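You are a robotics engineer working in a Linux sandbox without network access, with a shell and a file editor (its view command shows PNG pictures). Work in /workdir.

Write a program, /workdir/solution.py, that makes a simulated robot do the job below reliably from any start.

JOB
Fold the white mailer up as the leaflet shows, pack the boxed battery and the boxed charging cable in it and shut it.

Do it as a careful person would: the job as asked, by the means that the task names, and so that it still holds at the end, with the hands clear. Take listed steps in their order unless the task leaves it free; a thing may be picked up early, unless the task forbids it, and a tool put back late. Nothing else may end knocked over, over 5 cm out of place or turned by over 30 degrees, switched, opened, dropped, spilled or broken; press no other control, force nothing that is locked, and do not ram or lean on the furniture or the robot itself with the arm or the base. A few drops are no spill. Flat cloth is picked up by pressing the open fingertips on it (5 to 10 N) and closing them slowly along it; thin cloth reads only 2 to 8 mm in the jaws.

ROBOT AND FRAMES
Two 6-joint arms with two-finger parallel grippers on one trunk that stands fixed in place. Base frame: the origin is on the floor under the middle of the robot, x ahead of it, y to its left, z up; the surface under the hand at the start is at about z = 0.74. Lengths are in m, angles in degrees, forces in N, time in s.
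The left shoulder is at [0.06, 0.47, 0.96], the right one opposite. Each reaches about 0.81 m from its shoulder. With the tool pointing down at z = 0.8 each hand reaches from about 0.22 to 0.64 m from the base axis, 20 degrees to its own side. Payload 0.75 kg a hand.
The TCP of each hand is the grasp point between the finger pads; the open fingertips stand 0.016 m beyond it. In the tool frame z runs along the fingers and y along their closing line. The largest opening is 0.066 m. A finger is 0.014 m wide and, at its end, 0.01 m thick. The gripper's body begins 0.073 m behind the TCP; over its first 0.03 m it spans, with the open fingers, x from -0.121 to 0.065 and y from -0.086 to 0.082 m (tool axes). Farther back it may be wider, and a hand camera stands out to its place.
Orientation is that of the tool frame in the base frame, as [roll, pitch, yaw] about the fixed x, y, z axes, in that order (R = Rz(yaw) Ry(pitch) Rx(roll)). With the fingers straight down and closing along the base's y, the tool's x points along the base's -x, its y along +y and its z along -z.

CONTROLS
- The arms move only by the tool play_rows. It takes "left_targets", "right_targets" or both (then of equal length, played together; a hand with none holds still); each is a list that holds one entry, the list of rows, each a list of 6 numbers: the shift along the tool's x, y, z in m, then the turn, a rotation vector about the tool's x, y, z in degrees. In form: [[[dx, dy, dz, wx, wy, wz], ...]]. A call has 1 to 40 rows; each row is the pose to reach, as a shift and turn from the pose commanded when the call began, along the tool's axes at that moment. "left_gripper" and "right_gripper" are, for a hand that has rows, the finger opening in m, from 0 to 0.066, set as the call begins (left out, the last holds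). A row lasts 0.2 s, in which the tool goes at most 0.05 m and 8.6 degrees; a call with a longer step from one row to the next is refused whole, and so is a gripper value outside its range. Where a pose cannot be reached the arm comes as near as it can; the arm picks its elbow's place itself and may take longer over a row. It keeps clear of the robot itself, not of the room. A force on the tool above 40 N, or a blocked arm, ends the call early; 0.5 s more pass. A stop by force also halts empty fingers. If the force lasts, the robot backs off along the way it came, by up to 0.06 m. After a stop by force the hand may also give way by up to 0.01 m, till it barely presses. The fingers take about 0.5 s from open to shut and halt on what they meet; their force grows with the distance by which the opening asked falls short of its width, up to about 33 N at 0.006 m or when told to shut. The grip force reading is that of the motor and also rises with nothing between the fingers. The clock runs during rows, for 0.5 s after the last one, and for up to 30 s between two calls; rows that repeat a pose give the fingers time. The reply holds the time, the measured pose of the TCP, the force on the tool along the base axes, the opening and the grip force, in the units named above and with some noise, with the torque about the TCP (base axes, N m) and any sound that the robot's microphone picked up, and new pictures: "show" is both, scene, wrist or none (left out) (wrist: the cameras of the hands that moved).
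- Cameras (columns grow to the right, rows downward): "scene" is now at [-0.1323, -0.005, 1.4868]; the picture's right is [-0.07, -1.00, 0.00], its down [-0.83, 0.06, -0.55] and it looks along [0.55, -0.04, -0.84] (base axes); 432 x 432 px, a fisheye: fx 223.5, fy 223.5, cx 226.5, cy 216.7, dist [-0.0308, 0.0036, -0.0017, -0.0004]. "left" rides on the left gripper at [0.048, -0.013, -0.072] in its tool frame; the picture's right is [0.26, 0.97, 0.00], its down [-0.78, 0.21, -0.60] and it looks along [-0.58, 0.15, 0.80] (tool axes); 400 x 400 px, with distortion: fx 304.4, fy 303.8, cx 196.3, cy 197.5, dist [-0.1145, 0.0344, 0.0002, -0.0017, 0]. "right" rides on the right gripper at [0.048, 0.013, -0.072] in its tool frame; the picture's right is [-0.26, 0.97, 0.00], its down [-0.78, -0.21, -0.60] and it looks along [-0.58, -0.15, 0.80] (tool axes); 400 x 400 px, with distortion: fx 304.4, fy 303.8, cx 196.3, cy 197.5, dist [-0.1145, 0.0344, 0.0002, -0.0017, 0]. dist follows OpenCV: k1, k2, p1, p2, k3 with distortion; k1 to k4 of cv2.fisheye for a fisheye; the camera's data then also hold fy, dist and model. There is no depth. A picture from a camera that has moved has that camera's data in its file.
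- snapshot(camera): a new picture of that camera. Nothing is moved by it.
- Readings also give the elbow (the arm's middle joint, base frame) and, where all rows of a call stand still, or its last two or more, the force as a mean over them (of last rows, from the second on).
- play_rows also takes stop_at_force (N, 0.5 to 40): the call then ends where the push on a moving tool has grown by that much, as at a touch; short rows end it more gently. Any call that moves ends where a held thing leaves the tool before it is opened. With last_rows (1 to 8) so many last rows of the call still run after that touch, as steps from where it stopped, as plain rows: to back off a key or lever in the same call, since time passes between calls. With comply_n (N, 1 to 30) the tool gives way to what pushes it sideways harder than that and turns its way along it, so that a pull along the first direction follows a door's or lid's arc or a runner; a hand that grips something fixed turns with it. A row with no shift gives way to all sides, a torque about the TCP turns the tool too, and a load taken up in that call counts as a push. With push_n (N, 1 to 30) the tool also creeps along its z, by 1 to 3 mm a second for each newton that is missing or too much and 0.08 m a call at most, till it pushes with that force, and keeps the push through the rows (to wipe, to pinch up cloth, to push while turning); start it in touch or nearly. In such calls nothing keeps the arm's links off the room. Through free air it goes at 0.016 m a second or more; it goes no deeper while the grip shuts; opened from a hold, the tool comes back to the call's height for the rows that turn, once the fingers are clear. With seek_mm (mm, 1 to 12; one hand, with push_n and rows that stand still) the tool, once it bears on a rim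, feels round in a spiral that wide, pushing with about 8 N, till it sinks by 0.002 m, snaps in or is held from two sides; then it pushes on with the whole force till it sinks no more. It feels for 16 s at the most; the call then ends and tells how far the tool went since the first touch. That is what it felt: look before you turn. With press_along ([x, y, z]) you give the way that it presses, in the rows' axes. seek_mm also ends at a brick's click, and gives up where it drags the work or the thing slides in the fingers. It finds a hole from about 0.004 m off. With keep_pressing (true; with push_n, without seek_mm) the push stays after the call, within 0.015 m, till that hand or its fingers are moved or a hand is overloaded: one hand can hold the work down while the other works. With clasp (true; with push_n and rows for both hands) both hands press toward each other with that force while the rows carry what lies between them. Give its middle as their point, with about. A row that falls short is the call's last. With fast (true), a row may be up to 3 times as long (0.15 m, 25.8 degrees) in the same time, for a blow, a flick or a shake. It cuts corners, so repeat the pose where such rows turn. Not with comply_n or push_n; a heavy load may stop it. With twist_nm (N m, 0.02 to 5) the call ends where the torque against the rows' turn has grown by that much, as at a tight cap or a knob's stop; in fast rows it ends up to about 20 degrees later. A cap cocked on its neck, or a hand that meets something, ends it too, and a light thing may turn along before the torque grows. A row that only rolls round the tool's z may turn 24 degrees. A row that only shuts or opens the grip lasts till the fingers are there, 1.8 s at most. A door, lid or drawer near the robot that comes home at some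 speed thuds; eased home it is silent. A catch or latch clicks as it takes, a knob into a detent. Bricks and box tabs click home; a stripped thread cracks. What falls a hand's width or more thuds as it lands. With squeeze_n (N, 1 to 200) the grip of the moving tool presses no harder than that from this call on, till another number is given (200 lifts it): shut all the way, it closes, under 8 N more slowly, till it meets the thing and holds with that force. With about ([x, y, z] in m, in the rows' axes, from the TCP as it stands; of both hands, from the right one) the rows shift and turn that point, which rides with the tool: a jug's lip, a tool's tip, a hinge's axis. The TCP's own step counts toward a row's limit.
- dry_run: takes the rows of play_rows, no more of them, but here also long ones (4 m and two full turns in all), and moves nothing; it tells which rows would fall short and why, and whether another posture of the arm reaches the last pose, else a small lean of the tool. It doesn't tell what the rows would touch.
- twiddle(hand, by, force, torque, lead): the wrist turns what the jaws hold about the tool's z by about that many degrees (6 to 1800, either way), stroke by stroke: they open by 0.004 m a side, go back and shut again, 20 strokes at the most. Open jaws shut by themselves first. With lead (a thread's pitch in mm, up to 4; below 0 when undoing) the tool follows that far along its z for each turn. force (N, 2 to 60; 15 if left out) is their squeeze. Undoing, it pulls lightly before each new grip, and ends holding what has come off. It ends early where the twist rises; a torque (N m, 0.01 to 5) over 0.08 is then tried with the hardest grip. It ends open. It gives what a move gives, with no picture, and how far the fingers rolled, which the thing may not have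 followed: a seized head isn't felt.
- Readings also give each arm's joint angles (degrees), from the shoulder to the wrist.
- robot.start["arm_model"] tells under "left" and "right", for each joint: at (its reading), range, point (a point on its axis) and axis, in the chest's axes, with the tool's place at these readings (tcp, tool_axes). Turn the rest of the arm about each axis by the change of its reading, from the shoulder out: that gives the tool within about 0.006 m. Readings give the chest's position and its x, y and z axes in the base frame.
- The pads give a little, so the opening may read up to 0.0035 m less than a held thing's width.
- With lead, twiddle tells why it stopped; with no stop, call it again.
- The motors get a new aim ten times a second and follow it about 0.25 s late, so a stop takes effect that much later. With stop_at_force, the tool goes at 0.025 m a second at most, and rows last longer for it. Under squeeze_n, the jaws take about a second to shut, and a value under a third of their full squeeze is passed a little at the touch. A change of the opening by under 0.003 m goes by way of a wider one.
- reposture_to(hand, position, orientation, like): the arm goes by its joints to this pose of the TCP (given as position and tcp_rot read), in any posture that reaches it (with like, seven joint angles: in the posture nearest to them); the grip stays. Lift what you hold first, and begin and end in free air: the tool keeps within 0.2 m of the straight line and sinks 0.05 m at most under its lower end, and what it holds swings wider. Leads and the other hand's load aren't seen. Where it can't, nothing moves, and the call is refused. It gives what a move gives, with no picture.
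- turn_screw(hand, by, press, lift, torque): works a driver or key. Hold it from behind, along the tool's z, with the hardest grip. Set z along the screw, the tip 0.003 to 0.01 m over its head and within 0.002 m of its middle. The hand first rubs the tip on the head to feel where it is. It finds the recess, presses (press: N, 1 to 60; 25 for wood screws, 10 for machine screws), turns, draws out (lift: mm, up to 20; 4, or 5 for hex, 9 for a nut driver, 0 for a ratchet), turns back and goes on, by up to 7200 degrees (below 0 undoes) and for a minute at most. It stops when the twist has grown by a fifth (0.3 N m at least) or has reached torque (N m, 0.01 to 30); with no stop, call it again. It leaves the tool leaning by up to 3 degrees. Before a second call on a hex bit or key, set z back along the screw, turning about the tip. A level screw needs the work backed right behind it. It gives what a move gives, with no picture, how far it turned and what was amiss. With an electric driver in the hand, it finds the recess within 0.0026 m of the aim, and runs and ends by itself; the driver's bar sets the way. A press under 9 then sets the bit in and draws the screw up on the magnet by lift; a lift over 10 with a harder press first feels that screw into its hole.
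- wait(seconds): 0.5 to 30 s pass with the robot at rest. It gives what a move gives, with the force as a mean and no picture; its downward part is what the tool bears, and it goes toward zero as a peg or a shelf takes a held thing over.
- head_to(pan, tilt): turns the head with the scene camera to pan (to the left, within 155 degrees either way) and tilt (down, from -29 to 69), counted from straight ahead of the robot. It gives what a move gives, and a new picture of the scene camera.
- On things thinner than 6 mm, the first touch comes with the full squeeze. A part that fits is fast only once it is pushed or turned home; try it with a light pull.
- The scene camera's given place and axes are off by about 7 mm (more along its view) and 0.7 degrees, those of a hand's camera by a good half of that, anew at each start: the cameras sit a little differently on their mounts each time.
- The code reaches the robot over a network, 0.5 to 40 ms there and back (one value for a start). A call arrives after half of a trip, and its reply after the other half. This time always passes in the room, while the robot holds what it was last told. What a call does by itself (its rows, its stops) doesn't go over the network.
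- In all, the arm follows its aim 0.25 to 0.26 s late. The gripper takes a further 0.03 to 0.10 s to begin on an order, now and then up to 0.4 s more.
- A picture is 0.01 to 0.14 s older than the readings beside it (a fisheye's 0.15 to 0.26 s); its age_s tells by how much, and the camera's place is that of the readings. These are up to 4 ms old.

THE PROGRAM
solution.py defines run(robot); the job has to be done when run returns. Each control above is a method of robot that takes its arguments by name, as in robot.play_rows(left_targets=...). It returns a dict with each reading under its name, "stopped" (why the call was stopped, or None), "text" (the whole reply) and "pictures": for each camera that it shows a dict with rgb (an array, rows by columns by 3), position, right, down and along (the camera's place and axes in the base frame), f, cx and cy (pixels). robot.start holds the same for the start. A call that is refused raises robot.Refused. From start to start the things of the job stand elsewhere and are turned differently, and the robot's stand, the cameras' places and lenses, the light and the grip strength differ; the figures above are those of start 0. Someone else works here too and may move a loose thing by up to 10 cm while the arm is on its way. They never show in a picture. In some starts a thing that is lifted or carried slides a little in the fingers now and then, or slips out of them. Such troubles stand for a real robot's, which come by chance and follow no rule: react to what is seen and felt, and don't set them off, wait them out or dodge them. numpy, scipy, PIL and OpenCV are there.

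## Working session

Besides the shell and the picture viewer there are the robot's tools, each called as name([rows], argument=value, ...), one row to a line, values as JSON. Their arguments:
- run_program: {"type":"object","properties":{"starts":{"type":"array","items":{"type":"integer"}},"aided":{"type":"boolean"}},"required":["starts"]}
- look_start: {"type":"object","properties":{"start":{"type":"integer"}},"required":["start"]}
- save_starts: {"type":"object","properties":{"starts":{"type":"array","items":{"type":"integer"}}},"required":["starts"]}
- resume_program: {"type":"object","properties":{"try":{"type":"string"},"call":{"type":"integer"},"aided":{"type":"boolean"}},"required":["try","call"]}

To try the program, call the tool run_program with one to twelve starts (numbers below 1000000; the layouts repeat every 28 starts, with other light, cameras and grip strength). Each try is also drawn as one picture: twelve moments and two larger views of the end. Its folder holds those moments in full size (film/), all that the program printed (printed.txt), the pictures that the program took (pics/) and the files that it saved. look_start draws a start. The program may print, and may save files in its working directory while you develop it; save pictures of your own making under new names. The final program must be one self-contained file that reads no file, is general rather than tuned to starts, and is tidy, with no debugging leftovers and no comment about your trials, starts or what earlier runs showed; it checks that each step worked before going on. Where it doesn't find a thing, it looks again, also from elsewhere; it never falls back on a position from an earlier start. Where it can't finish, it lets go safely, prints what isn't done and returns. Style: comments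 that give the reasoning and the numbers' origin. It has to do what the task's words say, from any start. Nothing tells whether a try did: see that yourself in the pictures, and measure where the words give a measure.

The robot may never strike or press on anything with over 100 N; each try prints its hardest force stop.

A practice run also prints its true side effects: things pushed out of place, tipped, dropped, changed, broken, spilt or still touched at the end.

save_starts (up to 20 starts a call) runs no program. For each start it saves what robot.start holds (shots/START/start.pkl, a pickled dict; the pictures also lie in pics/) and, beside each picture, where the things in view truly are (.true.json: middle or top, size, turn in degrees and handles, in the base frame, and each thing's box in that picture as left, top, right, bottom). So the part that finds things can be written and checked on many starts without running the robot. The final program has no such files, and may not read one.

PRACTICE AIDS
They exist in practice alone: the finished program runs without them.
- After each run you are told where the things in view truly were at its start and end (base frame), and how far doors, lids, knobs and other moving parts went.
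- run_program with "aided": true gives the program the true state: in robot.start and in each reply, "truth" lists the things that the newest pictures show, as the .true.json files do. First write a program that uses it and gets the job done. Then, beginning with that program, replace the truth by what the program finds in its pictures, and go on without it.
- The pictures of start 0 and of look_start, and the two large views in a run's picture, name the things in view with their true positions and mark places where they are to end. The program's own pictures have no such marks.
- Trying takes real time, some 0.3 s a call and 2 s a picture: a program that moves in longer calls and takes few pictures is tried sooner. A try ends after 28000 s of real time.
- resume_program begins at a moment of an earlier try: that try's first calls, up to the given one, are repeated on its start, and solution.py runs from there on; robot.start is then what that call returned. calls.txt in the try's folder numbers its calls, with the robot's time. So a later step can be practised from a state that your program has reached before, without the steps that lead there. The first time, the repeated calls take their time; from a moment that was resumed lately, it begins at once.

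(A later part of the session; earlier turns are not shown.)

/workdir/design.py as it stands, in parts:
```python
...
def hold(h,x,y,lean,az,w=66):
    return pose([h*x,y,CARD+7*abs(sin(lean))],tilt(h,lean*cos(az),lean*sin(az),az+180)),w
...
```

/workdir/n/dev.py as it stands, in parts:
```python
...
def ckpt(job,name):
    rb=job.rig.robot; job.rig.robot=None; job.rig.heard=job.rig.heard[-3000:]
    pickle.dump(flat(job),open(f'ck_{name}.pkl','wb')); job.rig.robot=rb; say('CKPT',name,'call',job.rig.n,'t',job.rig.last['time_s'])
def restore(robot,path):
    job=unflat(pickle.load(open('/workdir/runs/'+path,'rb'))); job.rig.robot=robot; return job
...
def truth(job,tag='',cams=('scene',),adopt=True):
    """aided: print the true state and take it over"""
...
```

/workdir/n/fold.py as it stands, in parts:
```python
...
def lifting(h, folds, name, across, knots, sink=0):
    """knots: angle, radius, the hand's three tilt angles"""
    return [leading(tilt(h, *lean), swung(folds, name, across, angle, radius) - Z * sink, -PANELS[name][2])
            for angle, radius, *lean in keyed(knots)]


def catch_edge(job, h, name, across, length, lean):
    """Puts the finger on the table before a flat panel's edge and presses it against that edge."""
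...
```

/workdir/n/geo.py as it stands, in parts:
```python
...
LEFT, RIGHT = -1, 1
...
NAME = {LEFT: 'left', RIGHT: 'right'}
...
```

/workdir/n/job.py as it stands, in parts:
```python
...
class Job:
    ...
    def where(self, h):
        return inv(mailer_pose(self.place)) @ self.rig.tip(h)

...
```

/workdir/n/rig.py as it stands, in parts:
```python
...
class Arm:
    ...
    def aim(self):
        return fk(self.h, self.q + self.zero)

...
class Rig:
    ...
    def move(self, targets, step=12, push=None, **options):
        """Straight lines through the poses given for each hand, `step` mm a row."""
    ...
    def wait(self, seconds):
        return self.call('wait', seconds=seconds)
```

```bash
cd /workdir; cat n/geo.py n/rig.py
```

```text
import cv2
import numpy as np
from scipy.optimize import least_squares
from scipy.spatial import ConvexHull
from scipy.spatial.transform import Rotation

LEFT, RIGHT = -1, 1
HANDS = (LEFT, RIGHT)
NAME = {LEFT: 'left', RIGHT: 'right'}
TABLE = 740.0
X, Y, Z = np.eye(3)


def sin(a):
    return np.sin(np.radians(a))


def cos(a):
    return np.cos(np.radians(a))


def unit(v):
    return np.asarray(v, float) / np.linalg.norm(v)


def turn(vector):
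    """Rotation matrix of a rotation vector in degrees."""
    return cv2.Rodrigues(np.radians(np.asarray(vector, float)))[0]


def turn_of(R):
    return np.degrees(Rotation.from_matrix(R).as_rotvec())


def pose(p=(0, 0, 0), R=np.eye(3)):
    T = np.eye(4)
    T[:3, :3], T[:3, 3] = R, p
    return T


def inv(T):
    return pose(-T[:3, :3].T @ T[:3, 3], T[:3, :3].T)


def apply(T, P):
    return np.asarray(P, float) @ T[:3, :3].T + T[:3, 3]


def twist(x):
    return pose(x[:3], turn(x[3:]))


def between(A, B, t):
    return pose(A[:3, 3] + (B[:3, 3] - A[:3, 3]) * t, A[:3, :3] @ turn(turn_of(A[:3, :3].T @ B[:3, :3]) * t))


def gap(A, B):
    c = (np.trace(A[:3, :3].T @ B[:3, :3]) - 1) / 2
    return np.linalg.norm(A[:3, 3] - B[:3, 3]), np.degrees(np.arccos(np.clip(c, -1, 1)))


def shifted(T, d):
    return pose(T[:3, 3] + d, T[:3, :3])


def wrap(a, period=360):
    return (a + period / 2) % period - period / 2


# ---------------------------------------------------------------- arms
UPPER_ARM, FOREARM, HAND, TCP = np.array([60., 0, 300]), 300., 216., pose([0, 0, -16])
DOWN = np.diag([-1., 1, -1])


def shoulder(h):
    return np.array([60., -470 * h, 960])


def links(h, q):
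    R = turn(Z * h * q[0]) @ turn(Y * q[1])
    elbow = shoulder(h) + R @ UPPER_ARM
    R = R @ turn(Y * q[2])
    wrist = elbow + R[:, 2] * FOREARM
    R = R @ turn(Z * h * q[3]) @ turn(Y * q[4]) @ turn(Z * h * q[5])
    return elbow, wrist, pose(wrist + R[:, 2] * HAND, R)


def fk(h, q):
    return links(h, q)[2]


def ik(h, T):
    w = T[:3, 3] - T[:3, 2] * HAND - shoulder(h)
    upper, kink = np.linalg.norm(UPPER_ARM), np.arctan2(UPPER_ARM[0], UPPER_ARM[2])
    bend = np.arccos(np.clip((w @ w - upper ** 2 - FOREARM ** 2) / (2 * upper * FOREARM), -1, 1))
    waist = np.degrees(np.arctan2(w[1], w[0]))
    lift = np.degrees(np.arctan2(np.hypot(w[0], w[1]), w[2]) - kink
                      - np.arctan2(FOREARM * np.sin(bend), upper + FOREARM * np.cos(bend)))
    elbow = np.degrees(bend + kink)
    M = (turn(Z * waist) @ turn(Y * (lift + elbow))).T @ T[:3, :3]
    roll, pitch, spin = np.degrees([np.arctan2(M[1, 2], M[0, 2]), np.arccos(np.clip(M[2, 2], -1, 1)),
                                    np.arctan2(M[2, 1], -M[2, 0])])
    return np.array([h * waist, lift, elbow, h * roll, pitch, h * spin])


def joint_room(q):
    """Degrees left to the nearest joint limit, to the stretched elbow and to the straight wrist."""
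    return min(68 - q[1], q[2] - 18, 165 - q[2], 165 - abs(q[3]), q[4] - 12, 123 - q[4], 172 - abs(q[5]))


def tilt(h, side, back, spin):
    """Orientation of hand h in the mailer's frame, the left one being the right one's mirror image.
    Upright, its bulky camera housing points to azimuth spin (0: own side, 90: lid); then the
    hand leans by `side` degrees to its own side and by `back` degrees toward the lid."""
    return turn([-back, h * side, 0]) @ turn(Z * (spin if h == RIGHT else 180 - spin)) @ DOWN


class Solid:
    """A convex part of the gripper."""

    def __init__(self, corners):
        self.corners = np.array(corners, float)
        self.planes = np.unique(ConvexHull(self.corners).equations.round(6), axis=0)

    @classmethod
    def block(cls, xs, ys, depths):
        return cls([(x, y, -d) for x in xs for y in ys for d in depths])

    def distance(self, P):
        return (P @ self.planes[:, :3].T + self.planes[:, 3]).max(1)


def finger_solid(sections):
    return Solid([(s * half, y, -depth) for depth, half, thick in sections for s in (-1, 1) for y in (0, thick)])


FINGERTIP = Solid.block((-7, 7), (0, 10), (0, 20))
FINGER = finger_solid([(20, 12, 10), (64, 28, 29), (86, 28, 38)])
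BODY = [Solid.block((-30, 30), (-84, 84), (88, 119)),
        Solid.block((-121, 0), (-23, 23), (97, 152)),
        Solid.block((0, 65), (-27, 27), (77, 110)),
        Solid.block((-33, 33), (-40, 40), (119, 240))]


def hand_distance(T, opening, P):
    """Distances of the points P from the fingertips, the rest of the fingers and the body of a hand at T."""
    L = apply(inv(T), P)
    F = np.c_[L[:, 0], abs(L[:, 1]) - opening / 2, L[:, 2]]
    return FINGERTIP.distance(F), FINGER.distance(F), np.min([b.distance(L) for b in BODY], 0)


def solid_points(solid):
    c = solid.corners
    pairs = [(a, b) for i, a in enumerate(c) for b in c[:i]]
    return np.unique(np.round([a + (b - a) * t for a, b in pairs for t in (0, .25, .5, .75, 1)]), axis=0)


FINGER_POINTS = np.r_[FINGERTIP.corners, solid_points(FINGER)[::3], FINGER.corners]
BODY_POINTS = np.concatenate([solid_points(b) for b in BODY])


def hand_points(T, opening):
    F = FINGER_POINTS + Y * opening / 2
    return apply(T, np.r_[F, F * [1, -1, 1]]), apply(T, BODY_POINTS)


# ---------------------------------------------------------------- mailer
CARD = 1.8


def mirrored(half):
    return half + [(-x, y) for x, y in half[::-1]]


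def make_panels():
    """name: (parent, point on the hinge, direction away from the hinge, outline in the flat blank)"""
    panels = {
        'floor': (None, (0, 0), (0, 1), mirrored([(90.7, -53.6), (90.7, 53.6)])),
        'front': ('floor', (0, -53.6), (0, -1),
                  mirrored([(4, -101.4), (9.5, -106), (11, -111.6), (88.4, -111.6), (88.4, -53.6)])),
        'back': ('floor', (0, 53.6), (0, 1), mirrored([(88.4, 53.6), (88.4, 111.6)])),
        'lid': ('back', (0, 111.6), (0, 1), mirrored([(82.3, 111.6), (82.3, 215.5)])),
        'tuck': ('lid', (0, 215.5), (0, 1),
                 mirrored([(79.3, 215.5), (79.3, 248.5), (77.8, 256), (73.5, 262.7), (67, 267), (59.3, 268.5)]))}
    ear = [(88.4, 55.6), (137, 58.5), (137, 94.8), (112.5, 108.8), (88.4, 110.3)]
    for s in HANDS:
        for name, parent, x0, outline in (
                ('front ear', 'front', 88.4, [(x, -y) for x, y in ear]),
                ('back ear', 'back', 88.4, ear),
                ('wing', 'lid', 82.3, [(82.3, 113), (100, 119.5), (108, 126), (117, 136.5), (131.3, 158),
                                       (131.3, 195), (82.3, 212.5)]),
                ('outer', 'floor', 90.7, [(90.7, -54.8), (148.8, -54.8), (148.8, 54.8), (90.7, 54.8)]),
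                ('top', ('outer', s), 148.8, [(148.8, -51.8), (153.6, -51.8), (153.6, 51.8), (148.8, 51.8)]),
                ('inner', ('top', s), 153.6, [(153.6, -51.8), (210, -48.8), (210, 48.8), (153.6, 51.8)])):
            panels[name, s] = (parent, (s * x0, 0), (s, 0), [(s * x, y) for x, y in outline])
    return {name: (parent, np.r_[at, CARD / 2], np.r_[away, 0.], np.array([(x, y, CARD / 2) for x, y in outline]))
            for name, (parent, at, away, outline) in panels.items()}


def spread(outline, step):
    """Points along an outline and on a grid inside it."""
    rim = [a + (b - a) * t for a, b in zip(outline, np.roll(outline, -1, 0))
           for t in np.linspace(0, 1, int(np.linalg.norm(b - a) / step * 1.5) + 1, endpoint=False)]
    low, high = outline.min(0), outline.max(0)
    grid = [(x, y, low[2]) for x in np.arange(low[0] + step, high[0], step) for y in np.arange(low[1] + step, high[1], step)
            if cv2.pointPolygonTest(outline[:, :2].astype(np.float32), (x, y), False) > 0]
    return np.array(rim + grid)


PANELS = make_panels()
PANEL_POINTS = {name: spread(panel[3], 11) for name, panel in PANELS.items()}


def frames(folds):
    """Where each panel of the flat blank has gone at these fold angles."""
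    out = {}
    for name, (parent, at, away, _) in PANELS.items():
        R = turn(np.cross(away, Z) * folds.get(name, 0))
        out[name] = out[parent] @ pose(at - R @ at, R) if parent else np.eye(4)
    return out


def mailer_pose(place):
    return pose([place[0], place[1], TABLE], turn(Z * place[2]))


def on_panel(folds, name, x, y):
    """A point of a panel's outside, given in the flat blank, and the panel's inward normal."""
    T = frames(folds)[name]
    return apply(T, [x, y, 0]), T[:3, 2]


def tip_reach(R, direction, opening=0):
    """How far the fingertips stand out from their middle in a direction."""
    d = R.T @ direction
    return 7 * abs(d[0]) + (10 + opening / 2) * abs(d[1])


def pushing(folds, name, x, y, R):
    """Pose in which the shut fingertips touch a panel's outside about this point."""
    p, n = on_panel(folds, name, x, y)
    return pose(p - n * tip_reach(R, n), R)


# ---------------------------------------------------------------- motion
class Failed(Exception):
    """A step did not work out."""


STIFFNESS = np.radians([80, 130, 220, 20, 50, 10]) * 1000
PARK = {h: pose([300, -400 * h, 985], DOWN) for h in HANDS}
WIDEST = 66


def droop(h, q):
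    """How far each joint sags under the arm's weight and how far its friction holds it back, in degrees."""
    upper, fore = sin(q[1] + 11.3), sin(q[1] + q[2])
    hand = fore * cos(q[4]) + cos(q[1] + q[2]) * sin(q[4]) * cos(q[3])
    sag = np.array([0, 1.03 * upper + .8 * fore + .17 * hand, .37 * fore, -.48 * fore * sin(q[4]) * sin(q[3]), 0, 0])
    return sag, np.array([.15, .58, .33, .12, .26, .2]) + [0, .41, .3, .26, 0, 0] * abs(sag)


def jacobian(h, q):
    tip = fk(h, q)[:3, 3]
    return np.array([fk(h, q + 0.01 * e)[:3, 3] - tip for e in np.eye(6)]).T / np.radians(0.01)


class Arm:
    def __init__(self, h):
        self.h = h
        self.zero, self.mount = np.zeros(6), np.zeros(6)
        self.opening = WIDEST

    def adopt(self, command, q):
        self.command, self.q, self.pulled, self.force = command, q, q, np.zeros(3)
        sag, friction = droop(self.h, q)
        self.lag = np.clip((ik(self.h, command) + sag - q) / friction, -1, 1)

    def aim(self):
        return fk(self.h, self.q + self.zero)

    def joints(self, T):
        q = ik(self.h, T) - self.zero
        if joint_room(q) < 0:
            raise Failed(f'the {NAME[self.h]} hand cannot reach a pose {q.round()}')
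        return q

    def command_for(self, q, force):
        pulled = q + (jacobian(self.h, q).T @ force / STIFFNESS if force.any() else 0)
        self.lag = np.clip(self.lag + (pulled - self.pulled) / 0.1, -1, 1)
        self.q, self.pulled, self.force = q, pulled, force
        sag, friction = droop(self.h, q)
        return fk(self.h, pulled - sag + friction * self.lag)


class Rig:
    def __init__(self, robot):
        self.robot, self.last = robot, robot.start
        self.arm = {h: Arm(h) for h in HANDS}
        self.heard = ''

    def call(self, name, **args):
        reply = getattr(self.robot, name)(**args)
        note_call(self, name, reply)
        if 'left_position' in reply:
            self.last = reply
        self.heard += reply['text']
        return reply

    def read_pose(self, h):
        R = Rotation.from_euler('xyz', self.last[NAME[h] + '_tcp_rot'], degrees=True).as_matrix()
        return pose(np.array(self.last[NAME[h] + '_position']) * 1000, R) @ inv(TCP)

    def read_joints(self, h):
        return ik(h, self.read_pose(h))

    def tip(self, h):
        return fk(h, self.read_joints(h) + self.arm[h].zero)

    def width(self, h):
        return self.last[NAME[h] + '_gripper_width'] * 1000

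    def reposture(self, h, T):
        tcp = T @ TCP
        self.call('reposture_to', hand=NAME[h], position=(tcp[:3, 3] / 1000).tolist(),
                  orientation=Rotation.from_matrix(tcp[:3, :3]).as_euler('xyz', degrees=True).tolist())
        self.arm[h].adopt(T, self.read_joints(h))

    def play(self, paths, rest=1, grip=None, **options):
        """paths: for each hand a list of (joints, force), one entry per row."""
        count = max(map(len, paths.values())) + rest
        for first in range(0, count, 40):
            args = dict(options)
            for h, path in paths.items():
                arm = self.arm[h]
                origin, rows = inv(arm.command @ TCP), []
                for i in range(first, min(count, first + 40)):
                    T = arm.command_for(*path[min(i, len(path) - 1)])
                    shift, angle = gap(arm.command @ TCP, T @ TCP)
                    arm.command = between(arm.command, T, 1 / max(1, shift / 46, angle / 8.3))
                    step = origin @ arm.command @ TCP
                    rows.append(np.r_[step[:3, 3] / 1000, turn_of(step[:3, :3])].tolist())
                args[NAME[h] + '_targets'] = [rows]
                if grip and h in grip and first == 0:
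                    arm.opening = grip[h]
                    args[NAME[h] + '_gripper'] = grip[h] / 1000
            reply = self.call('play_rows', **args)
            for h in paths:
                if reply['stopped']:
                    self.arm[h].adopt(self.read_pose(h), self.read_joints(h))
            if reply['stopped']:
                raise Failed(reply['stopped'])
        return reply

    def move(self, targets, step=12, push=None, **options):
        """Straight lines through the poses given for each hand, `step` mm a row."""
        targets = {h: [T] if np.ndim(T) == 2 else T for h, T in targets.items()}
        at = {h: self.arm[h].aim() for h in targets}
        force = {h: np.array((push or {}).get(h, self.arm[h].force), float) for h in targets}
        paths = {h: [] for h in targets}
        for k in range(max(map(len, targets.values()))):
            to = {h: poses[min(k, len(poses) - 1)] for h, poses in targets.items()}
            shift, angle = np.max([gap(at[h], to[h]) for h in targets], 0)
            rows = int(np.ceil(max(shift / step, angle / 5.5, 0.5) - 0.01))
            for h in targets:
                paths[h] += [(self.arm[h].joints(between(at[h], to[h], (i + 1) / rows)), force[h]) for i in range(rows)]
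            at = to
        return self.play(paths, **options)

    def swing(self, routes, **options):
        """Through the joint positions given for each hand, evenly in the joints."""
        paths = {}
        for h, route in routes.items():
            paths[h] = []
            for a, b in zip([self.arm[h].q] + route, route):
                poses = [fk(h, q) for q in np.linspace(a, b, 11)]
                shift, angle = 10 * np.max([gap(A, B) for A, B in zip(poses, poses[1:])], 0)
                rows = int(max(shift / 35, angle / 7)) + 1
                paths[h] += [(a + (b - a) * min(1, (i + 1) / (rows + 0.3)), np.zeros(3)) for i in range(rows + 1)]
        reply = self.play(paths, **options)
        for h in routes:
            arm = self.arm[h]
            shift, angle = gap(self.tip(h), arm.aim())
            if shift > 4 or angle > 2:
                say('RESYNC', h, shift, angle)
                q = arm.q
                self.reposture(h, arm.command)
                reply = self.play({h: [(q, np.zeros(3))]}, **options)
        return reply

    def grip(self, openings, rest=4, **options):
        return self.play({h: [(self.arm[h].q, self.arm[h].force)] for h in openings}, rest, openings, **options)

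    def wait(self, seconds):
        return self.call('wait', seconds=seconds)
```

```bash
cd /workdir; cat n/eye.py n/job.py n/fold.py n/dev.py n/e2.py; cat b.sh last.sh
```

```text
# ---------------------------------------------------------------- cameras
def camera_in_hand(h):
    return TCP @ pose([48, 13 * h, -72], turn(Z * (90 + 14.8 * h)) @ turn(X * -36.55))


def hand_camera(h, q, zero, mount):
    return fk(h, q + zero) @ camera_in_hand(h) @ twist(mount)


def looking(h, eye, at, spin):
    """Pose of the hand that puts its camera at eye, with the point `at` in the picture's free upper part."""
    along = unit(np.array(at) - eye)
    right = unit(np.cross(along, [0.01, 0.02, 1]))
    R = np.c_[right, np.cross(along, right), along] @ turn(Z * spin) @ turn(X * -7)
    return pose(eye, R) @ inv(camera_in_hand(h))


class View:
    """A picture and the pose of the camera that took it."""

    def __init__(self, picture, camera=None):
        self.rgb = picture['rgb'].astype(np.float32)
        self.K = np.array([[picture['f'], 0, picture['cx']], [0, picture['fy'], picture['cy']], [0, 0, 1]])
        self.dist, self.fisheye = np.array(picture['dist'], float), picture['model'] == 'fisheye'
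        if camera is None:
            u, _, v = np.linalg.svd(np.c_[picture['right'], picture['down'], picture['along']])
            camera = pose(np.array(picture['position']) * 1000, u @ v)
        self.camera = camera

    def project(self, P, camera=None):
        x, y, z = np.moveaxis(apply(inv(self.camera if camera is None else camera), P), -1, 0)
        k = self.dist
        if self.fisheye:
            r = np.hypot(x, y) + 1e-9
            t = np.arctan2(r, z)
            scale = t * np.polyval(np.r_[k[3::-1], 1], t * t) / r
            u, v = x * scale, y * scale
        else:
            a, b = x / np.maximum(z, 0.1), y / np.maximum(z, 0.1)
            r2 = np.minimum(a * a + b * b, 2)
            scale = np.polyval([k[4], k[1], k[0], 1], r2)
            u = a * scale + 2 * k[2] * a * b + k[3] * (r2 + 2 * a * a)
            v = b * scale + 2 * k[3] * a * b + k[2] * (r2 + 2 * b * b)
        return np.stack([u, v], -1) * np.diag(self.K)[:2] + self.K[:2, 2]

    def from_above(self, xs, ys, z):
        gx, gy = np.meshgrid(xs, ys, indexing='ij')
        return sample(self.rgb, self.project(np.stack([gx, gy, np.full(gx.shape, z)], -1)))


def sample(image, uv):
    uv = np.asarray(uv, np.float32)
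    grid = uv if uv.ndim == 3 else uv[None]
    return cv2.remap(image, grid[..., 0], grid[..., 1], cv2.INTER_LINEAR).reshape(uv.shape[:-1] + image.shape[2:])


HALF = np.array([(11, -111.6), (88.4, -111.6), (88.4, -110.3), (112.5, -108.8), (137, -94.8), (137, -58.5), (137, -54.8),
                 (148.8, -54.8), (149, -51.8), (210, -48.8), (210, -38), (211.5, -38), (211.5, -19), (210, -19), (210, 19),
                 (211.5, 19), (211.5, 38), (210, 38), (210, 48.8), (149, 51.8), (148.8, 54.8), (137, 54.8), (137, 58.5),
                 (137, 94.8), (112.5, 108.8), (97, 109.8), (100, 119.5), (108, 126), (117, 136.5), (131.3, 158),
                 (131.3, 195), (82.3, 212.5), (79.3, 216), (79.3, 248), (73.5, 262.7), (70, 265), (60, 268.5), (0, 268.5)])


def blank_rim():
    points, normals = [], []
    for a, b in zip(HALF, HALF[1:]):
        length = np.linalg.norm(b - a)
        d = (b - a) / length
        if length >= 12 and a[1] != 248:
            for t in np.arange(3, length - 2, 5):
                for s in HANDS:
                    points.append([*(a + d * t) * [s, 1], CARD / 2])
                    normals.append([s * d[1], -d[0], 0])
    return np.array(points), np.array(normals)


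def find_blank(view):
    cell, n = 4, 72
    xs, ys = np.arange(0, 850, cell), np.arange(-550, 550, cell)
    image = view.from_above(xs, ys, TABLE) + 1
    blueness = image[..., 2] / image[..., 0]
    middle = np.outer((xs > 250) & (xs < 550), abs(ys) < 350)
    lit = image[..., 0] > 0.55 * np.percentile(image[middle][:, 0], 70)
    wood, white = np.percentile(blueness[middle & lit], [25, 85])
    score = np.clip((blueness - (wood + white) / 2) / (white - wood) * 3, -1, 1) * lit * (blueness < white + 0.2)
    best = (-1, None)
    for yaw in range(-180, 180, 3):
        R = turn(Z * yaw)[:2, :2]
        outline = (np.r_[HALF, HALF[::-1] * [-1, 1]] - [0, 60]) @ R.T
        shape = np.zeros((2 * n + 1, 2 * n + 1), np.uint8)
        cv2.fillPoly(shape, [np.round((outline[:, ::-1] / cell + n) * 16).astype(np.int32)], 1, shift=4)
        around, rim = cv2.dilate(shape, np.ones((11, 11))) - shape, shape - cv2.erode(shape, np.ones((11, 11)))
        kernel = (rim / rim.sum() + 0.5 * shape / shape.sum() - 1.5 * around / around.sum()) / 3
        match = cv2.filter2D(score.astype(np.float32), -1, kernel, borderType=cv2.BORDER_CONSTANT)
        i, j = np.unravel_index(match.argmax(), match.shape)
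        if match[i, j] > best[0]:
            best = (match[i, j], np.r_[[xs[i], ys[j]] - R @ [0, 60], yaw])
    return best


def find_edges(view, camera, P, N, reach):
    blue = cv2.GaussianBlur(view.rgb[..., 2], (0, 0), 0.8)
    uv = view.project(P, camera)
    along, out = view.project(P + np.cross(Z, N) * 2, camera) - uv, view.project(P + N * 2, camera) - uv
    normal = np.c_[along[:, 1], -along[:, 0]]
    normal *= (np.sign((normal * out).sum(1)) / (np.linalg.norm(normal, axis=1) + 1e-9))[:, None]
    s = np.arange(-reach - 1, reach + 1.1, 0.5)
    values = sample(blue, uv[:, None] + normal[:, None] * s[:, None])
    drop, s = values[:, :-4] - values[:, 4:], s[2:-2]
    i, k = np.arange(len(P)), np.clip(drop.argmax(1), 1, len(s) - 2)
    a, b, c = drop[i, k - 1], drop[i, k], drop[i, k + 1]
    edge = uv + normal * (s[k] + 0.25 * np.clip((a - c) / np.minimum(a - 2 * b + c, -1e-6), -2, 2))[:, None]
    card, wood = sample(view.rgb, edge - normal * 3) + 1, sample(view.rgb, edge + normal * 3) + 1
    ok = ((b > 8) & (wood[:, 0] > 0.55 * card[:, 0]) & (card[:, 2] / card[:, 0] > 0.72)
          & (wood[:, 2] / wood[:, 0] < 0.85 * card[:, 2] / card[:, 0])
          & (edge > 4).all(1) & (edge < len(blue) - 5).all(1) & (apply(inv(camera), P)[:, 2] > 30))
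    return P[ok], edge[ok], normal[ok]


def edge_errors(view, camera, P, edge, normal):
    return ((view.project(P, camera) - edge) * normal).sum(1)


def match_blank(view, place, reaches=(30, 20, 10, 5, 3)):
    start, x = inv(mailer_pose(place)) @ view.camera, np.zeros(6)
    for reach in reaches:
        found = find_edges(view, start @ twist(x), *BLANK_RIM, reach)

        def errors(x):
            return np.r_[edge_errors(view, start @ twist(x), *found), x / [10, 10, 10, 3, 3, 3] * reach / 10]
        x = least_squares(errors, x, loss='soft_l1' if reach > 10 else 'cauchy', f_scale=reach / 6,
                          x_scale=[10, 10, 10, 1, 1, 1]).x
    return found if len(found[0]) > 50 and np.median(abs(errors(x))) < 0.5 else None


BLANK_RIM = blank_rim()


def survey_postures(h, place, count=6):
    rng, options = np.random.default_rng(3), []
    for _ in range(20000):
        at = apply(mailer_pose(place), [rng.uniform(-30, 100) * h, rng.uniform(-20, 120), 0])
        eye = at + rng.uniform([-150, -170, 200], [150, 170, 330])
        T = looking(h, eye, at, rng.uniform(0, 360))
        q = ik(h, T)
        if joint_room(q) > 6 and T[2, 3] > 850 and T[2, 2] < -0.55 and 250 < T[0, 3] < 500 and abs(q[3]) < 60 and eye[0] > 220:
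            options.append(q)
        if len(options) == 60:
            break
    options, chosen = np.array(options), options[:1]
    while len(chosen) < count:
        apart = np.min([np.linalg.norm((options - q) * [3, 2, 2, 2, 2, 1], axis=1) for q in chosen], 0)
        chosen.append(options[apart.argmax()])
    return sorted(chosen, key=lambda q: q[5])


def calibrate(rig, place):
    shots = []
    for h in HANDS:
        for q in survey_postures(h, place):
            picture = rig.swing({h: [q]}, show='wrist')['pictures'][NAME[h]]
            q = rig.read_joints(h)
            view = View(picture, hand_camera(h, q, np.zeros(6), np.zeros(6)))
            found = match_blank(view, place)
            if found:
                shots.append((h, q, view, found))
        rig.swing({h: [ik(h, PARK[h])]})
    spread = np.tile([1.5] * 6 + [3, 3, 5, 0.4, 0.4, 0.4], 2)

    def errors(x):
        to_mailer, arms = inv(mailer_pose(place + x[24:])), dict(zip(HANDS, x[:24].reshape(2, 2, 6)))
        return np.concatenate([x[:24] / spread * 1.5] + [edge_errors(view, to_mailer @ hand_camera(h, q, *arms[h]), *found)
                                                         for h, q, view, found in shots])
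    fit = least_squares(errors, np.zeros(27), loss='soft_l1', f_scale=0.7)
    for h, (zero, mount) in zip(HANDS, fit.x[:24].reshape(2, 2, 6)):
        rig.arm[h].zero, rig.arm[h].mount = zero, mount
    say('calibrated', len(shots), np.median(abs(fit.fun)).round(2), place + fit.x[24:])
    return place + fit.x[24:]


# ---------------------------------------------------------------- the job
class Job:
    def __init__(self, robot):
        self.rig = Rig(robot)
        self.folds = {}

    def world(self, T):
        return mailer_pose(self.place) @ np.array(T)

    def where(self, h):
        return inv(mailer_pose(self.place)) @ self.rig.tip(h)

    def aim(self, h):
        return inv(mailer_pose(self.place)) @ self.rig.arm[h].aim()

    def move(self, targets, **options):
        return self.rig.move({h: self.world(T) for h, T in targets.items()}, **options)

    def clearance(self, h, q, opening, cloud):
        T = fk(h, q + self.rig.arm[h].zero)
        fingers, body = hand_points(T, opening)
        P = np.r_[fingers, body]
        other = np.concatenate(hand_points(self.rig.arm[-h].aim(), self.rig.arm[-h].opening))
        return min(np.min(hand_distance(T, opening, cloud)), np.min(hand_distance(T, opening, other)) - 3,
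                   fingers[:, 2].min() - TABLE, body[:, 2].min() - TABLE - 10,
                   np.maximum(P[:, 0] - 172, P[:, 2] - 826).min() + 8,
                   (630 + 0.3 * np.clip(P[:, 2] - TABLE, 0, None) - P[:, 0]).min(), 10 * joint_room(q) + 20)

    def travel(self, h, T, opening=None, **options):
        """Through free air to a pose in the base frame."""
        arm, F = self.rig.arm[h], frames(self.folds)
        opening = arm.opening if opening is None else opening
        cloud = np.concatenate([apply(mailer_pose(self.place) @ F[name], P) for name, P in PANEL_POINTS.items()])
        start, goal, wide = arm.q, arm.joints(T), max(opening, arm.opening)
        ends = [self.clearance(h, start, arm.opening, cloud), self.clearance(h, goal, opening, cloud)]

        def free(a, b):
            for q in np.linspace(a, b, int(abs(b - a).max() / 3) + 3)[1:]:
                tip = fk(h, q)
                need = min(25, *(room - 3 + 0.15 * gap(tip, fk(h, end))[0] for room, end in zip(ends, (start, goal))))
                if self.clearance(h, q, wide, cloud) < need:
                    return False
            return True

        def backed(T):
            poses = [shifted(T, d * way) for d in (40, 90, 150) for way in (-T[:3, 2], Z, unit(Z - h * Y), -h * Y)]
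            return [q for q in (ik(h, P) - arm.zero for P in poses) if joint_room(q) > 0]
        if free(start, goal):
            return self.rig.swing({h: [goal]}, grip={h: opening}, **options)
        outs = [[]] + [[q] for q in backed(arm.aim()) if free(start, q)]
        ins = [[]] + [[q] for q in backed(T) if free(q, goal)]
        routes = [a + middle + b for middle in ([], [ik(h, PARK[h])]) for a in outs for b in ins]
        for route in sorted(routes[1:], key=lambda r: np.abs(np.diff([start] + r + [goal], axis=0)).max(1).sum() + 5 * len(r)):
            if all(free(a, b) for a, b in zip([start] + route, route + [goal])):
                return self.rig.swing({h: route + [goal]}, grip={h: opening}, **options)
        raise Failed(f'no free way for the {NAME[h]} hand {ends}')

    def approach(self, h, T, opening, way=Z * 25):
        self.travel(h, self.world(shifted(T, way)), opening)

    def hold(self, h, x, y, lean=0, toward=0, opening=WIDEST, force=14):
        T = pose([h * x, y, CARD + 7 * abs(sin(lean))], tilt(h, lean * cos(toward), lean * sin(toward), toward + 180))
        self.approach(h, T, opening)
        self.move({h: shifted(T, Z * 6)}, rest=0)
        self.move({h: T}, step=3, push={h: -force * Z})

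    def let_go(self, h, way=Z * 25):
        self.rig.move({h: self.rig.arm[h].aim()}, push={h: 0 * Z}, rest=0)
        self.move({h: shifted(self.aim(h), way)})

    def set_up(self):
        for h in HANDS:
            self.rig.reposture(h, PARK[h])
        view = View(self.rig.call('head_to', pan=0, tilt=56)['pictures']['scene'])
        score, self.place = find_blank(view)
        self.place = calibrate(self.rig, self.place)


def keyed(knots, step=9):
    """Rows at even steps of the first column, interpolated between the knots."""
    knots = np.array(knots, float)
    return [knots[0]] + [k for a, b in zip(knots, knots[1:]) for k in np.linspace(a, b, int(abs(b[0] - a[0]) / step) + 2)[1:]]


def leading(R, p, direction):
    """Pose that puts the outer edge of the shut finger that leads in this direction at p."""
    return pose(p - R[:, 1] * 10 * np.sign(R[:, 1] @ direction), R)


def swung(folds, name, across, angle, radius):
    """The point of a panel's outside at this distance from its hinge, if the panel is turned to this angle."""
    parent, hinge, away, _ = PANELS[name]
    return apply(frames(folds)[parent], hinge + across * abs(np.cross(away, Z)) + radius * (away * cos(angle) + Z * sin(angle))
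                 + CARD / 2 * (away * sin(angle) - Z * cos(angle)))


def lifting(h, folds, name, across, knots, sink=0):
    """knots: angle, radius, the hand's three tilt angles"""
    return [leading(tilt(h, *lean), swung(folds, name, across, angle, radius) - Z * sink, -PANELS[name][2])
            for angle, radius, *lean in keyed(knots)]


def catch_edge(job, h, name, across, length, lean):
    """Puts the finger on the table before a flat panel's edge and presses it against that edge."""
    def at(radius, sink):
        return lifting(h, job.folds, name, across, [(0, radius, *lean)], sink)[0]
    job.approach(h, at(length + 8, 0), 0, Z * 15)
    job.move({h: at(length + 8, 4)}, step=5)
    sink = at(length + 8, 0)[2, 3] - job.where(h)[2, 3] + 1
    job.move({h: [at(length + 8, sink), at(length - 8, sink)]}, step=3)
    say('catch', name, round(sink, 1), job.where(h)[:3, 3] - at(length, 0)[:3, 3])
    return sink


def pinching(folds, name, x, y, pitch, flip):
    """Pose of a hand that holds a panel at this point of the flat blank, its fingers lying in the panel's plane."""
    z = -np.array([np.sign(x) * cos(pitch), sin(pitch), 0])
    return frames(folds)[name] @ pose([x, y, CARD / 2], np.c_[np.cross(Z * flip, z), Z * flip, z])
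import pickle,traceback
LOG=[]; TRUTH={}
def say(*a):
    np.set_printoptions(precision=1,suppress=True,linewidth=200)
    open('out.txt','a').write(' '.join(str(x) for x in a)+'\n')
def note_call(rig,name,r):
    rig.n=getattr(rig,'n',0)+1
    LOG.append(dict(n=rig.n,name=name,r=r,arm={h:dict(a.__dict__) for h,a in rig.arm.items()}))
    extra=[l[:170] for l in r['text'].split('\n') if l.strip() and not l.startswith(('left_','right_','time','chest','head','taken','stops so far')) and 'joints allow' not in l]
    if extra: say('call',rig.n,extra)
def flat(o):
    if type(o).__name__ in CLS: return ('@obj',type(o).__name__,flat(o.__dict__))
    if isinstance(o,dict): return {k:flat(v) for k,v in o.items()}
    if isinstance(o,list): return [flat(v) for v in o]
    return o
CLS=('Job','Rig','Arm','View','Item')
def unflat(o):
    if isinstance(o,tuple) and len(o)==3 and isinstance(o[0],str) and o[0]=='@obj':
        x=object.__new__(globals()[o[1]]); x.__dict__.update(unflat(o[2])); return x
    if isinstance(o,dict): return {k:unflat(v) for k,v in o.items()}
    if isinstance(o,list): return [unflat(v) for v in o]
    return o
def ckpt(job,name):
    rb=job.rig.robot; job.rig.robot=None; job.rig.heard=job.rig.heard[-3000:]
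    pickle.dump(flat(job),open(f'ck_{name}.pkl','wb')); job.rig.robot=rb; say('CKPT',name,'call',job.rig.n,'t',job.rig.last['time_s'])
def restore(robot,path):
    job=unflat(pickle.load(open('/workdir/runs/'+path,'rb'))); job.rig.robot=robot; return job
TN={'front wall':'front','back wall':'back','lid':'lid','tuck flap':'tuck','white mailer':'floor'}
for _s in HANDS:
    for _a,_b in (('front ear','front ear'),('back ear','back ear'),('lid wing','wing'),('outer wall','outer'),('wall top','top'),('inner wall','inner')): TN[NAME[_s]+' '+_a]=(_b,_s)
def short(n): return n if isinstance(n,str) else NAME[n[1]][0].upper()+''.join(w[0] for w in n[0].split())
def fmt(folds): return ' '.join(f'{short(n)}={a:.0f}' for n,a in folds.items() if abs(a)>0.9)
def parse_truth(things):
    t={TN.get(x['name'].replace('white mailer ',''),x['name']):x for x in things}
    return t
def truth(job,tag='',cams=('scene',),adopt=True):
    """aided: print the true state and take it over"""
    t={}
    for c in cams: t.update(parse_truth(job.rig.call('snapshot',camera=c).get('truth',[])))
    if not t: return t
    TRUTH.update(t); folds={n:t[n]['now'] for n in PANELS if n in t and 'now' in t[n]}
    allf={**job.folds,**folds}; F=frames(allf)
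    known=[n for n in folds if n in ('front','back','lid','tuck') and (PANELS[n][0]=='floor' or PANELS[n][0] in folds) or n[0]=='outer']
    A=np.array([apply(F[n],PANELS[n][1]) for n in known]+([[0,0,0]] if 'floor' in t else []))
    Bw=np.array([t[n]['pivot'] for n in known]+([t['floor']['centre']] if 'floor' in t else []))*1000
    if len(A)<2: say('  T',job.rig.n,tag,'?',fmt(folds)); return t
    f=lambda x:np.r_[(apply(mailer_pose(x),A)-Bw)[:,:2].ravel(),(x[2]-t['floor']['yaw'])*2 if 'floor' in t else 0]
    p=least_squares(f,job.place).x
    if not hasattr(job,'bias'): job.bias=job.place-p; job.bias[2]=0
    say('  T',job.rig.n,tag,'place',p+job.bias,'err',job.place-p-job.bias,'tilt',t.get('floor',{}).get('tilt'),fmt(folds))
    if adopt: job.place=p+job.bias; job.folds=allf
    return t
def run(robot):
    try: main(robot)
    except Exception as e: say(traceback.format_exc()[-900:])
    finally: pickle.dump(LOG,open('log.pkl','wb'))
def go(J,h,poses,tag,cams=None,**k):
    J.move({h:poses},**k); e=J.where(h)[:3,3]-J.aim(h)[:3,3]
    truth(J,f'{tag} e{e}',cams or (NAME[h],))
def lift_front(J):
    g=J.rig; h=LEFT
    J.hold(RIGHT,55,25,34,57); truth(J,'held',('left',))
    s=catch_edge(J,h,'front',-45,58,(5,12,0))
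    L=lambda *k:lifting(h,J.folds,'front',-45,k,s)
    go(J,h,L((0,50,5,12,0),(20,50,5,12,0)),'20',step=4)
    go(J,h,L((20,50,5,12,0),(45,50,10,5,0)),'45',step=5)
    go(J,h,L((45,50,10,5,0),(75,44,15,-8,0)),'75',step=5)
    s=0
    go(J,h,L((75,44,15,-8,0),(110,46,20,-18,0),(148,46,20,-18,0)),'148',step=6)
    g.wait(6); truth(J,'wait',('left',))
    go(J,h,L((148,46,20,-18,0),(68,48,20,-18,0)),'rest',('left','scene'),step=8)
def lift_ear(J):
    g=J.rig; h=LEFT; n=('back ear',h)
    s=catch_edge(J,h,n,76,48.6,(-6,0,-90))
    L=lambda *k:lifting(h,J.folds,n,76,k,s)
    go(J,h,L((0,41,-6,0,-90),(45,41,0,0,-90)),'45',step=4)
    go(J,h,L((45,41,0,0,-90),(75,35,12,0,-90),(108,36,20,0,-90)),'108',step=5)
    g.wait(5)
    go(J,h,L((108,36,20,0,-90),(40,40,20,0,-90)),'rest',step=8)
def main(robot):
    J=restore(robot,'024_start5/ck_canon.pkl')
    lift_front(J); J.travel(LEFT,PARK[LEFT]); J.let_go(RIGHT)
    ckpt(J,'front')
    J.hold(RIGHT,10,80,30,0); truth(J,'held',('scene',))
    lift_ear(J)
    ckpt(J,'ear')
#!/bin/bash
cd /workdir; cat n/geo.py n/rig.py n/eye.py n/job.py n/fold.py n/dev.py "$@" > solution.py; python3 -m py_compile solution.py
#!/bin/bash
cd /workdir; d=$(ls -d runs/* | tail -1); echo $d; tail -${2:-80} $d/out.txt | cut -c1-260; tail -8 $d/printed.txt | cut -c1-300
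n=$(ls $d/pics/*.png 2>/dev/null| grep -v "/000_" | grep -E "${1:-left|right}" | wc -l)
[ $n -gt 0 ] && python3 mont.py ${3:-5} ${4:-320} $(ls $d/pics/*.png | grep -v "/000_" | grep -E "${1:-left|right}" | tail -${5:-15})
```

```bash
cd /workdir; cat design.py; cat tmp/d6.py; cat tmp/d5.py; cat n/e1.py n/e3.py n/e4.py
```

```text
exec(open('/workdir/n/geo.py').read()); exec(open('/workdir/n/fold.py').read())
np.set_printoptions(precision=1,suppress=True,linewidth=200)
from scipy.optimize import differential_evolution
PLACE=(345,0,-90)
def cloud(folds):
    F=frames(folds); return {n:apply(F[n],P) for n,P in PANEL_POINTS.items()}
class State:
    """one moment: folds, and which panels each hand's tip may touch"""
    def __init__(s,folds,touch={},near={}):
        s.folds=folds; c=cloud(folds); s.P=np.concatenate(list(c.values()))
        s.names=[n for n in c for _ in c[n]]
        s.touch={h:np.array([n in touch.get(h,()) for n in s.names]) for h in HANDS}
        s.near={h:np.array([n in near.get(h,()) for n in s.names]) for h in HANDS}
        s.up=s.P[:,2]>4
def margins(st,hands,place=PLACE):
    """hands: {h:(T,opening)} in box frame -> dict of margins, 1 = just enough"""
    B=mailer_pose(place); m={}; pts={}
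    for h,(T,w) in hands.items():
        n=NAME[h][0]; q=ik(h,B@T); m[n+'q']=joint_room(q)/10
        t,f,b=hand_distance(T,w,st.P); tc=st.touch[h]; nr=st.near[h]; o=st.up&~tc&~nr
        if o.any():
            for k,d,need in (('tip',t,6),('fing',f,7),('body',b,12)):
                i=np.argmin(np.where(o,d,999)); m[f'{n}{k}:{st.names[i]}']=d[i]/need
        if (tc&st.up).any(): m[n+'fing*']=(f[tc&st.up].min()+3)/5; m[n+'body*']=b[tc&st.up].min()/10
        if (nr&st.up).any(): m[n+'body+']=b[nr&st.up].min()/10
        F,Bd=hand_points(T,w); pts[h]=np.r_[F,Bd]
        m[n+'table']=Bd[:,2].min()/28; m[n+'ftable']=(F[np.r_[0:len(F)]%len(FINGER_POINTS)>=8,2].min()+2)/6
        W=apply(B,pts[h]); m[n+'plat']=np.maximum(W[:,0]-172,W[:,2]-826).min()/10
        m[n+'leaf']=(635+np.clip(W[:,2]-740,0,300)*0.3-W[:,0]).min()/20
    if len(hands)==2:
        m['hands']=min(min(d.min() for d in hand_distance(hands[h][0],hands[h][1],pts[-h])) for h in HANDS)/20
    return m
def score(seq,places=(PLACE,),show=False):
    allm=[]
    for i,(st,hands) in enumerate(seq):
        for pl in places: allm+=[(v,k,i) for k,v in margins(st,hands,pl).items()]
    v=np.array([a[0] for a in allm])
    if show:
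        seen=set(); out=[]
        for a in sorted(allm,key=lambda a:a[0]):
            if a[1] not in seen and a[0]<2.2: seen.add(a[1]); out.append(f'{a[1]}@{a[2]}={a[0]:.1f}')
        print('  ',' '.join(out[:9]))
    return -np.log(np.exp(-3*np.clip(v,-20,9)).sum())/3
def optimise(build,bounds,n=2500,seed=0,pen=None,x0=None):
    lo,hi=np.array(bounds,float).T; rng=np.random.default_rng(seed)
    f=lambda x:score(build(x))-(pen(x) if pen else 0)
    k=30; pop=lo+(hi-lo)*rng.random((k*3,len(lo)))
    if x0 is not None: pop[0]=x0
    val=np.array([f(x) for x in pop]); i=np.argsort(-val)[:k]; pop,val=pop[i],val[i]
    for it in range(n):
        j=it%k; a,b=rng.choice(k,2,replace=False); best=pop[np.argsort(-val)[rng.integers(6)]]
        x=pop[j]+rng.uniform(.4,.9)*(best-pop[j]+pop[a]-pop[b]); x=np.clip(np.where(rng.random(len(x))<.85,x,pop[j]),lo,hi)
        v=f(x)
        if v>val[j]: pop[j],val[j]=x,v
    x=pop[val.argmax()].round(); print('best',round(val.max(),2),[int(v) for v in x]); score(build(x),show=True); return x
def draw(seq,path='/workdir/tmp/a.png',views=((-60,30),(0,0),(90,0)),size=260):
    rows=[]
    for az,el in views:
        V=turn(X*(-90+el))@turn(Z*az); row=[]
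        for st,hands in seq:
            im=np.full((size,size,3),255,np.uint8); polys=[]; F=frames(st.folds)
            for n,p in PANELS.items(): polys.append((apply(F[n],p[3]),(200,225,235)))
            for h,(T,w) in hands.items():
                cs=[b.corners for b in BODY]+[(s.corners+Y*w/2)*[1,k,1] for s in (FINGERTIP,FINGER) for k in (1,-1)]
                for c in cs:
                    c=apply(T,c); hull=cv2.convexHull((c@V.T)[:,:2].astype(np.float32),returnPoints=False)[:,0]
                    polys.append((c[hull],(120,120,220) if h==RIGHT else (220,150,120)))
            for P,col in sorted(polys,key=lambda p:(p[0]@V.T)[:,2].mean()-(500 if p[0][:,2].max()<4 else 0)):
                uv=(((P-[0,20,80])@V.T)[:,:2]*[1,-1]*size/460+size/2).round().astype(np.int32)
                cv2.fillPoly(im,[uv],col); cv2.polylines(im,[uv],True,(0,0,0))
            row.append(im)
        rows.append(np.hstack(row))
    cv2.imwrite(path,np.vstack(rows))
def hold(h,x,y,lean,az,w=66):
    return pose([h*x,y,CARD+7*abs(sin(lean))],tilt(h,lean*cos(az),lean*sin(az),az+180)),w
def lerp(t,ts,vs):
    vs=np.array(vs,float); return np.array([np.interp(t,ts,v) for v in vs.T])

def showq(seq):
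    for st,hs in seq: print('  ',*[f'{NAME[h][0]} {ik(h,mailer_pose(PLACE)@T).round()} {T[:3,3].round()}' for h,(T,w) in hs.items()])
exec(open('design.py').read())
import sys
for wall,k in (('front',-1),('back',1)):
 n=(wall+' ear',LEFT); ang=(-14,30,60,90,120,152)
 S=[State({'front':86,'back':86,n:max(a,0)},{LEFT:[n]}) for a in ang]
 for lo in map(int,sys.argv[1:]):
  def build(x):
    seq=[]
    for a,st in zip(ang,S):
        p=lerp(a,(0,90,152),x[:9].reshape(3,3))
        seq.append((st,{LEFT:(pushing({**st.folds,n:a},n,-88.4-x[9],k*(53.6+x[10]),tilt(LEFT,*p)),0)}))
    return seq
  print(wall,lo); x=optimise(build,[(10,55),(-40,40),(lo,lo+180)]*3+[(32,38),(20,30)],n=800,pen=lambda x:0.003*abs(np.diff(x[:9].reshape(3,3),axis=0)).sum()+0.02*(x[10]-20))
  showq(build(x)[::5])
exec(open('design.py').read())
n=('back ear',LEFT); ang=(0,0,30,60,85,105,125,147)
def build(x):
    seq=[]
    for i,a in enumerate(ang):
        e=np.interp(a,(0,60,105,147),[62,*x[2:5]]); f={'front':85,'back':a,n:e}
        seq.append((State(f,{LEFT:[n]}),{LEFT:(pinching(f,n,-88.4-x[1],53.6+x[0],x[5],-1),24 if i==0 else 2)}))
    return seq
x=optimise(build,[(30,42),(18,26),(0,70),(-30,0),(-55,0),(0,60)],n=600,pen=lambda x:-0.004*x[4])
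showq(build(x))
def main(robot):
    J=restore(robot,'018_start2/ck_cal.pkl'); g=J.rig; del J.bias; truth(J)
    for k in range(2):
        for h in HANDS: J.hold(h,120,0,15,-30,opening=0,force=4)
        say([J.where(h)[:3,3] for h in HANDS])
        G={h:J.aim(h) for h in HANDS}; goal=np.array([345,0,-90.])
        g.move({h:[mailer_pose(p)@G[h] for p in np.linspace(J.place,goal,6)[1:]] for h in HANDS},step=5)
        J.place=goal; say([J.where(h)[:3,3] for h in HANDS])
        for h in HANDS: J.let_go(h)
        truth(J)
    ckpt(J,'canon')
def main(robot):
    J=restore(robot,'019_start2/ck_canon.pkl'); g=J.rig; h=LEFT
    T=pose([-32,-100,60],tilt(LEFT,0,4,0)); J.travel(RIGHT,PARK[RIGHT]); J.travel(h,J.world(T))
    for step,n,rest in ((1.5,14,0),(-1.5,14,0),(5,6,1),(-5,6,1),(15,2,1),(-15,2,1)):
        o=[]
        for k in range(n):
            T=shifted(T,-Z*step); J.move({h:T},rest=rest,step=5); o.append(np.r_[g.read_joints(h)[[1,2,4]]-g.arm[h].q[[1,2,4]],J.where(h)[2,3]-T[2,3]])
        say(step); say((np.array(o).T*[[10],[10],[10],[1]]).round(1))
    o=[]
    for k in range(4): g.wait(2); o.append(J.where(h)[:3,3]-T[:3,3])
    say(np.array(o).T)
def corner_pose(R,p,lead):
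    c=np.array([(a*7,b*10,0) for a in (-1,1) for b in (-1,1)],float)@R.T
    k=np.argmax(c@lead*0.3-c[:,2]); o=c[k].copy()
    return pose(np.array(p)-o,R),o
def main(robot):
    J=restore(robot,'027_start5/ck_far.pkl'); g=J.rig; h=LEFT
    V=[(8,4,-90,50,6,0),(12,4,-90,50,6,0),(22,4,-90,50,6,0),(17,4,-90,50,2,0),(17,4,-90,50,20,0),(17,4,-90,42,6,0),(17,4,-90,53,6,0),(17,16,-90,50,6,0),(0,12,-90,50,6,0),(8,4,-90,50,6,5),(17,4,-90,50,6,5),
       (17,4,0,50,6,0),(8,4,0,50,6,0),(30,4,0,50,6,0),(45,4,0,50,6,0),(17,12,0,50,6,0),(0,8,0,50,6,0),(17,4,0,44,6,0)]
    for side,back,spin,r,step,extra in V:
      try:
        R=tilt(LEFT,side,back,spin)
        P=lambda a,r,s:corner_pose(R,[-45,-53.6-r*cos(a),r*sin(a)-s],Y)[0]; o=corner_pose(R,[0,0,0],Y)[1]
        J.rig.swing({h:[g.arm[h].joints(J.world(shifted(P(0,66,0),Z*k))) for k in ((60,15) if gap(J.aim(h),P(0,66,0))[1]>30 else (15,))]},grip={h:0})
        J.move({h:P(0,66,3)},step=5); s=1-(J.where(h)[2,3]+o[2])
        J.move({h:[P(0,66,s),P(0,r,s)]+[P(0,r,s+extra)]*(extra>0)},step=3); a=J.where(h)[:3,3]+o
        J.move({h:[P(14,r,s)]},step=step); t=truth(J,'',('left',)); say('V',(side,back,spin,r,step,extra),round(s,1),a,J.where(h)[:3,3]+o,t['front']['now'])
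        J.move({h:[P(14,68,s),P(20,68,0),P(25,55,0),P(0,48,2),P(25,55,0)]},step=10)
      except Failed as e: say('V',e)
```

View /workdir/start0/pics/000_scene.png

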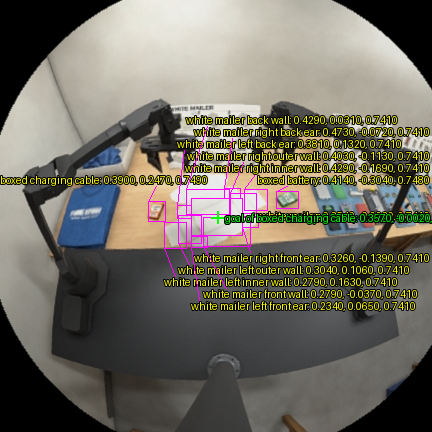

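```bash
cd /workdir; cat > n/e2.py <<'EOF'
def go(J,h,poses,tag,cams=None,**k):
    J.move({h:poses},**k); e=J.where(h)[:3,3]-J.aim(h)[:3,3]
    truth(J,f'{tag} e{e}',cams or (NAME[h],))
def lift_front(J):
    g=J.rig; h=LEFT
    J.hold(RIGHT,57,44,29,31,56); truth(J,'held',('left',))
    s=catch_edge(J,h,'front',-45,58,(5,12,0))
    L=lambda *k:lifting(h,J.folds,'front',-45,k,s)
    go(J,h,L((0,50,5,12,0),(45,50,10,5,0),(75,44,15,-4,3)),'75',step=5)
    s=0
    go(J,h,L((75,44,15,-4,3),(110,44,22,-2,3)),'110',step=6)
    go(J,h,L((110,44,22,-2,3),(152,46,29,2,3)),'152',step=6)
    g.wait(6); truth(J,'wait',('left',))
    go(J,h,L((152,46,29,2,3),(110,46,22,-2,3),(68,48,15,-4,3)),'rest',('left','scene'),step=8)
def lift_ear(J):
    g=J.rig; h=LEFT; n=('back ear',h)
    s=catch_edge(J,h,n,76,48.6,(-5,-8,95))
    L=lambda *k:lifting(h,J.folds,n,76,k,s)
    go(J,h,L((0,41,-5,-8,95),(45,41,3,-5,100)),'45',step=4)
    go(J,h,L((45,41,3,-5,100),(75,35,12,-3,105),(112,36,24,-1,110)),'112',step=5)
    g.wait(5)
    go(J,h,L((112,36,24,-1,110),(40,40,20,-1,110)),'rest',step=8)
def main(robot):
    J=restore(robot,'024_start5/ck_canon.pkl')
    lift_front(J)
    ckpt(J,'front')
    lift_ear(J)
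    ckpt(J,'ear')
EOF
./b.sh n/e2.py
```

```text
(no output)
```

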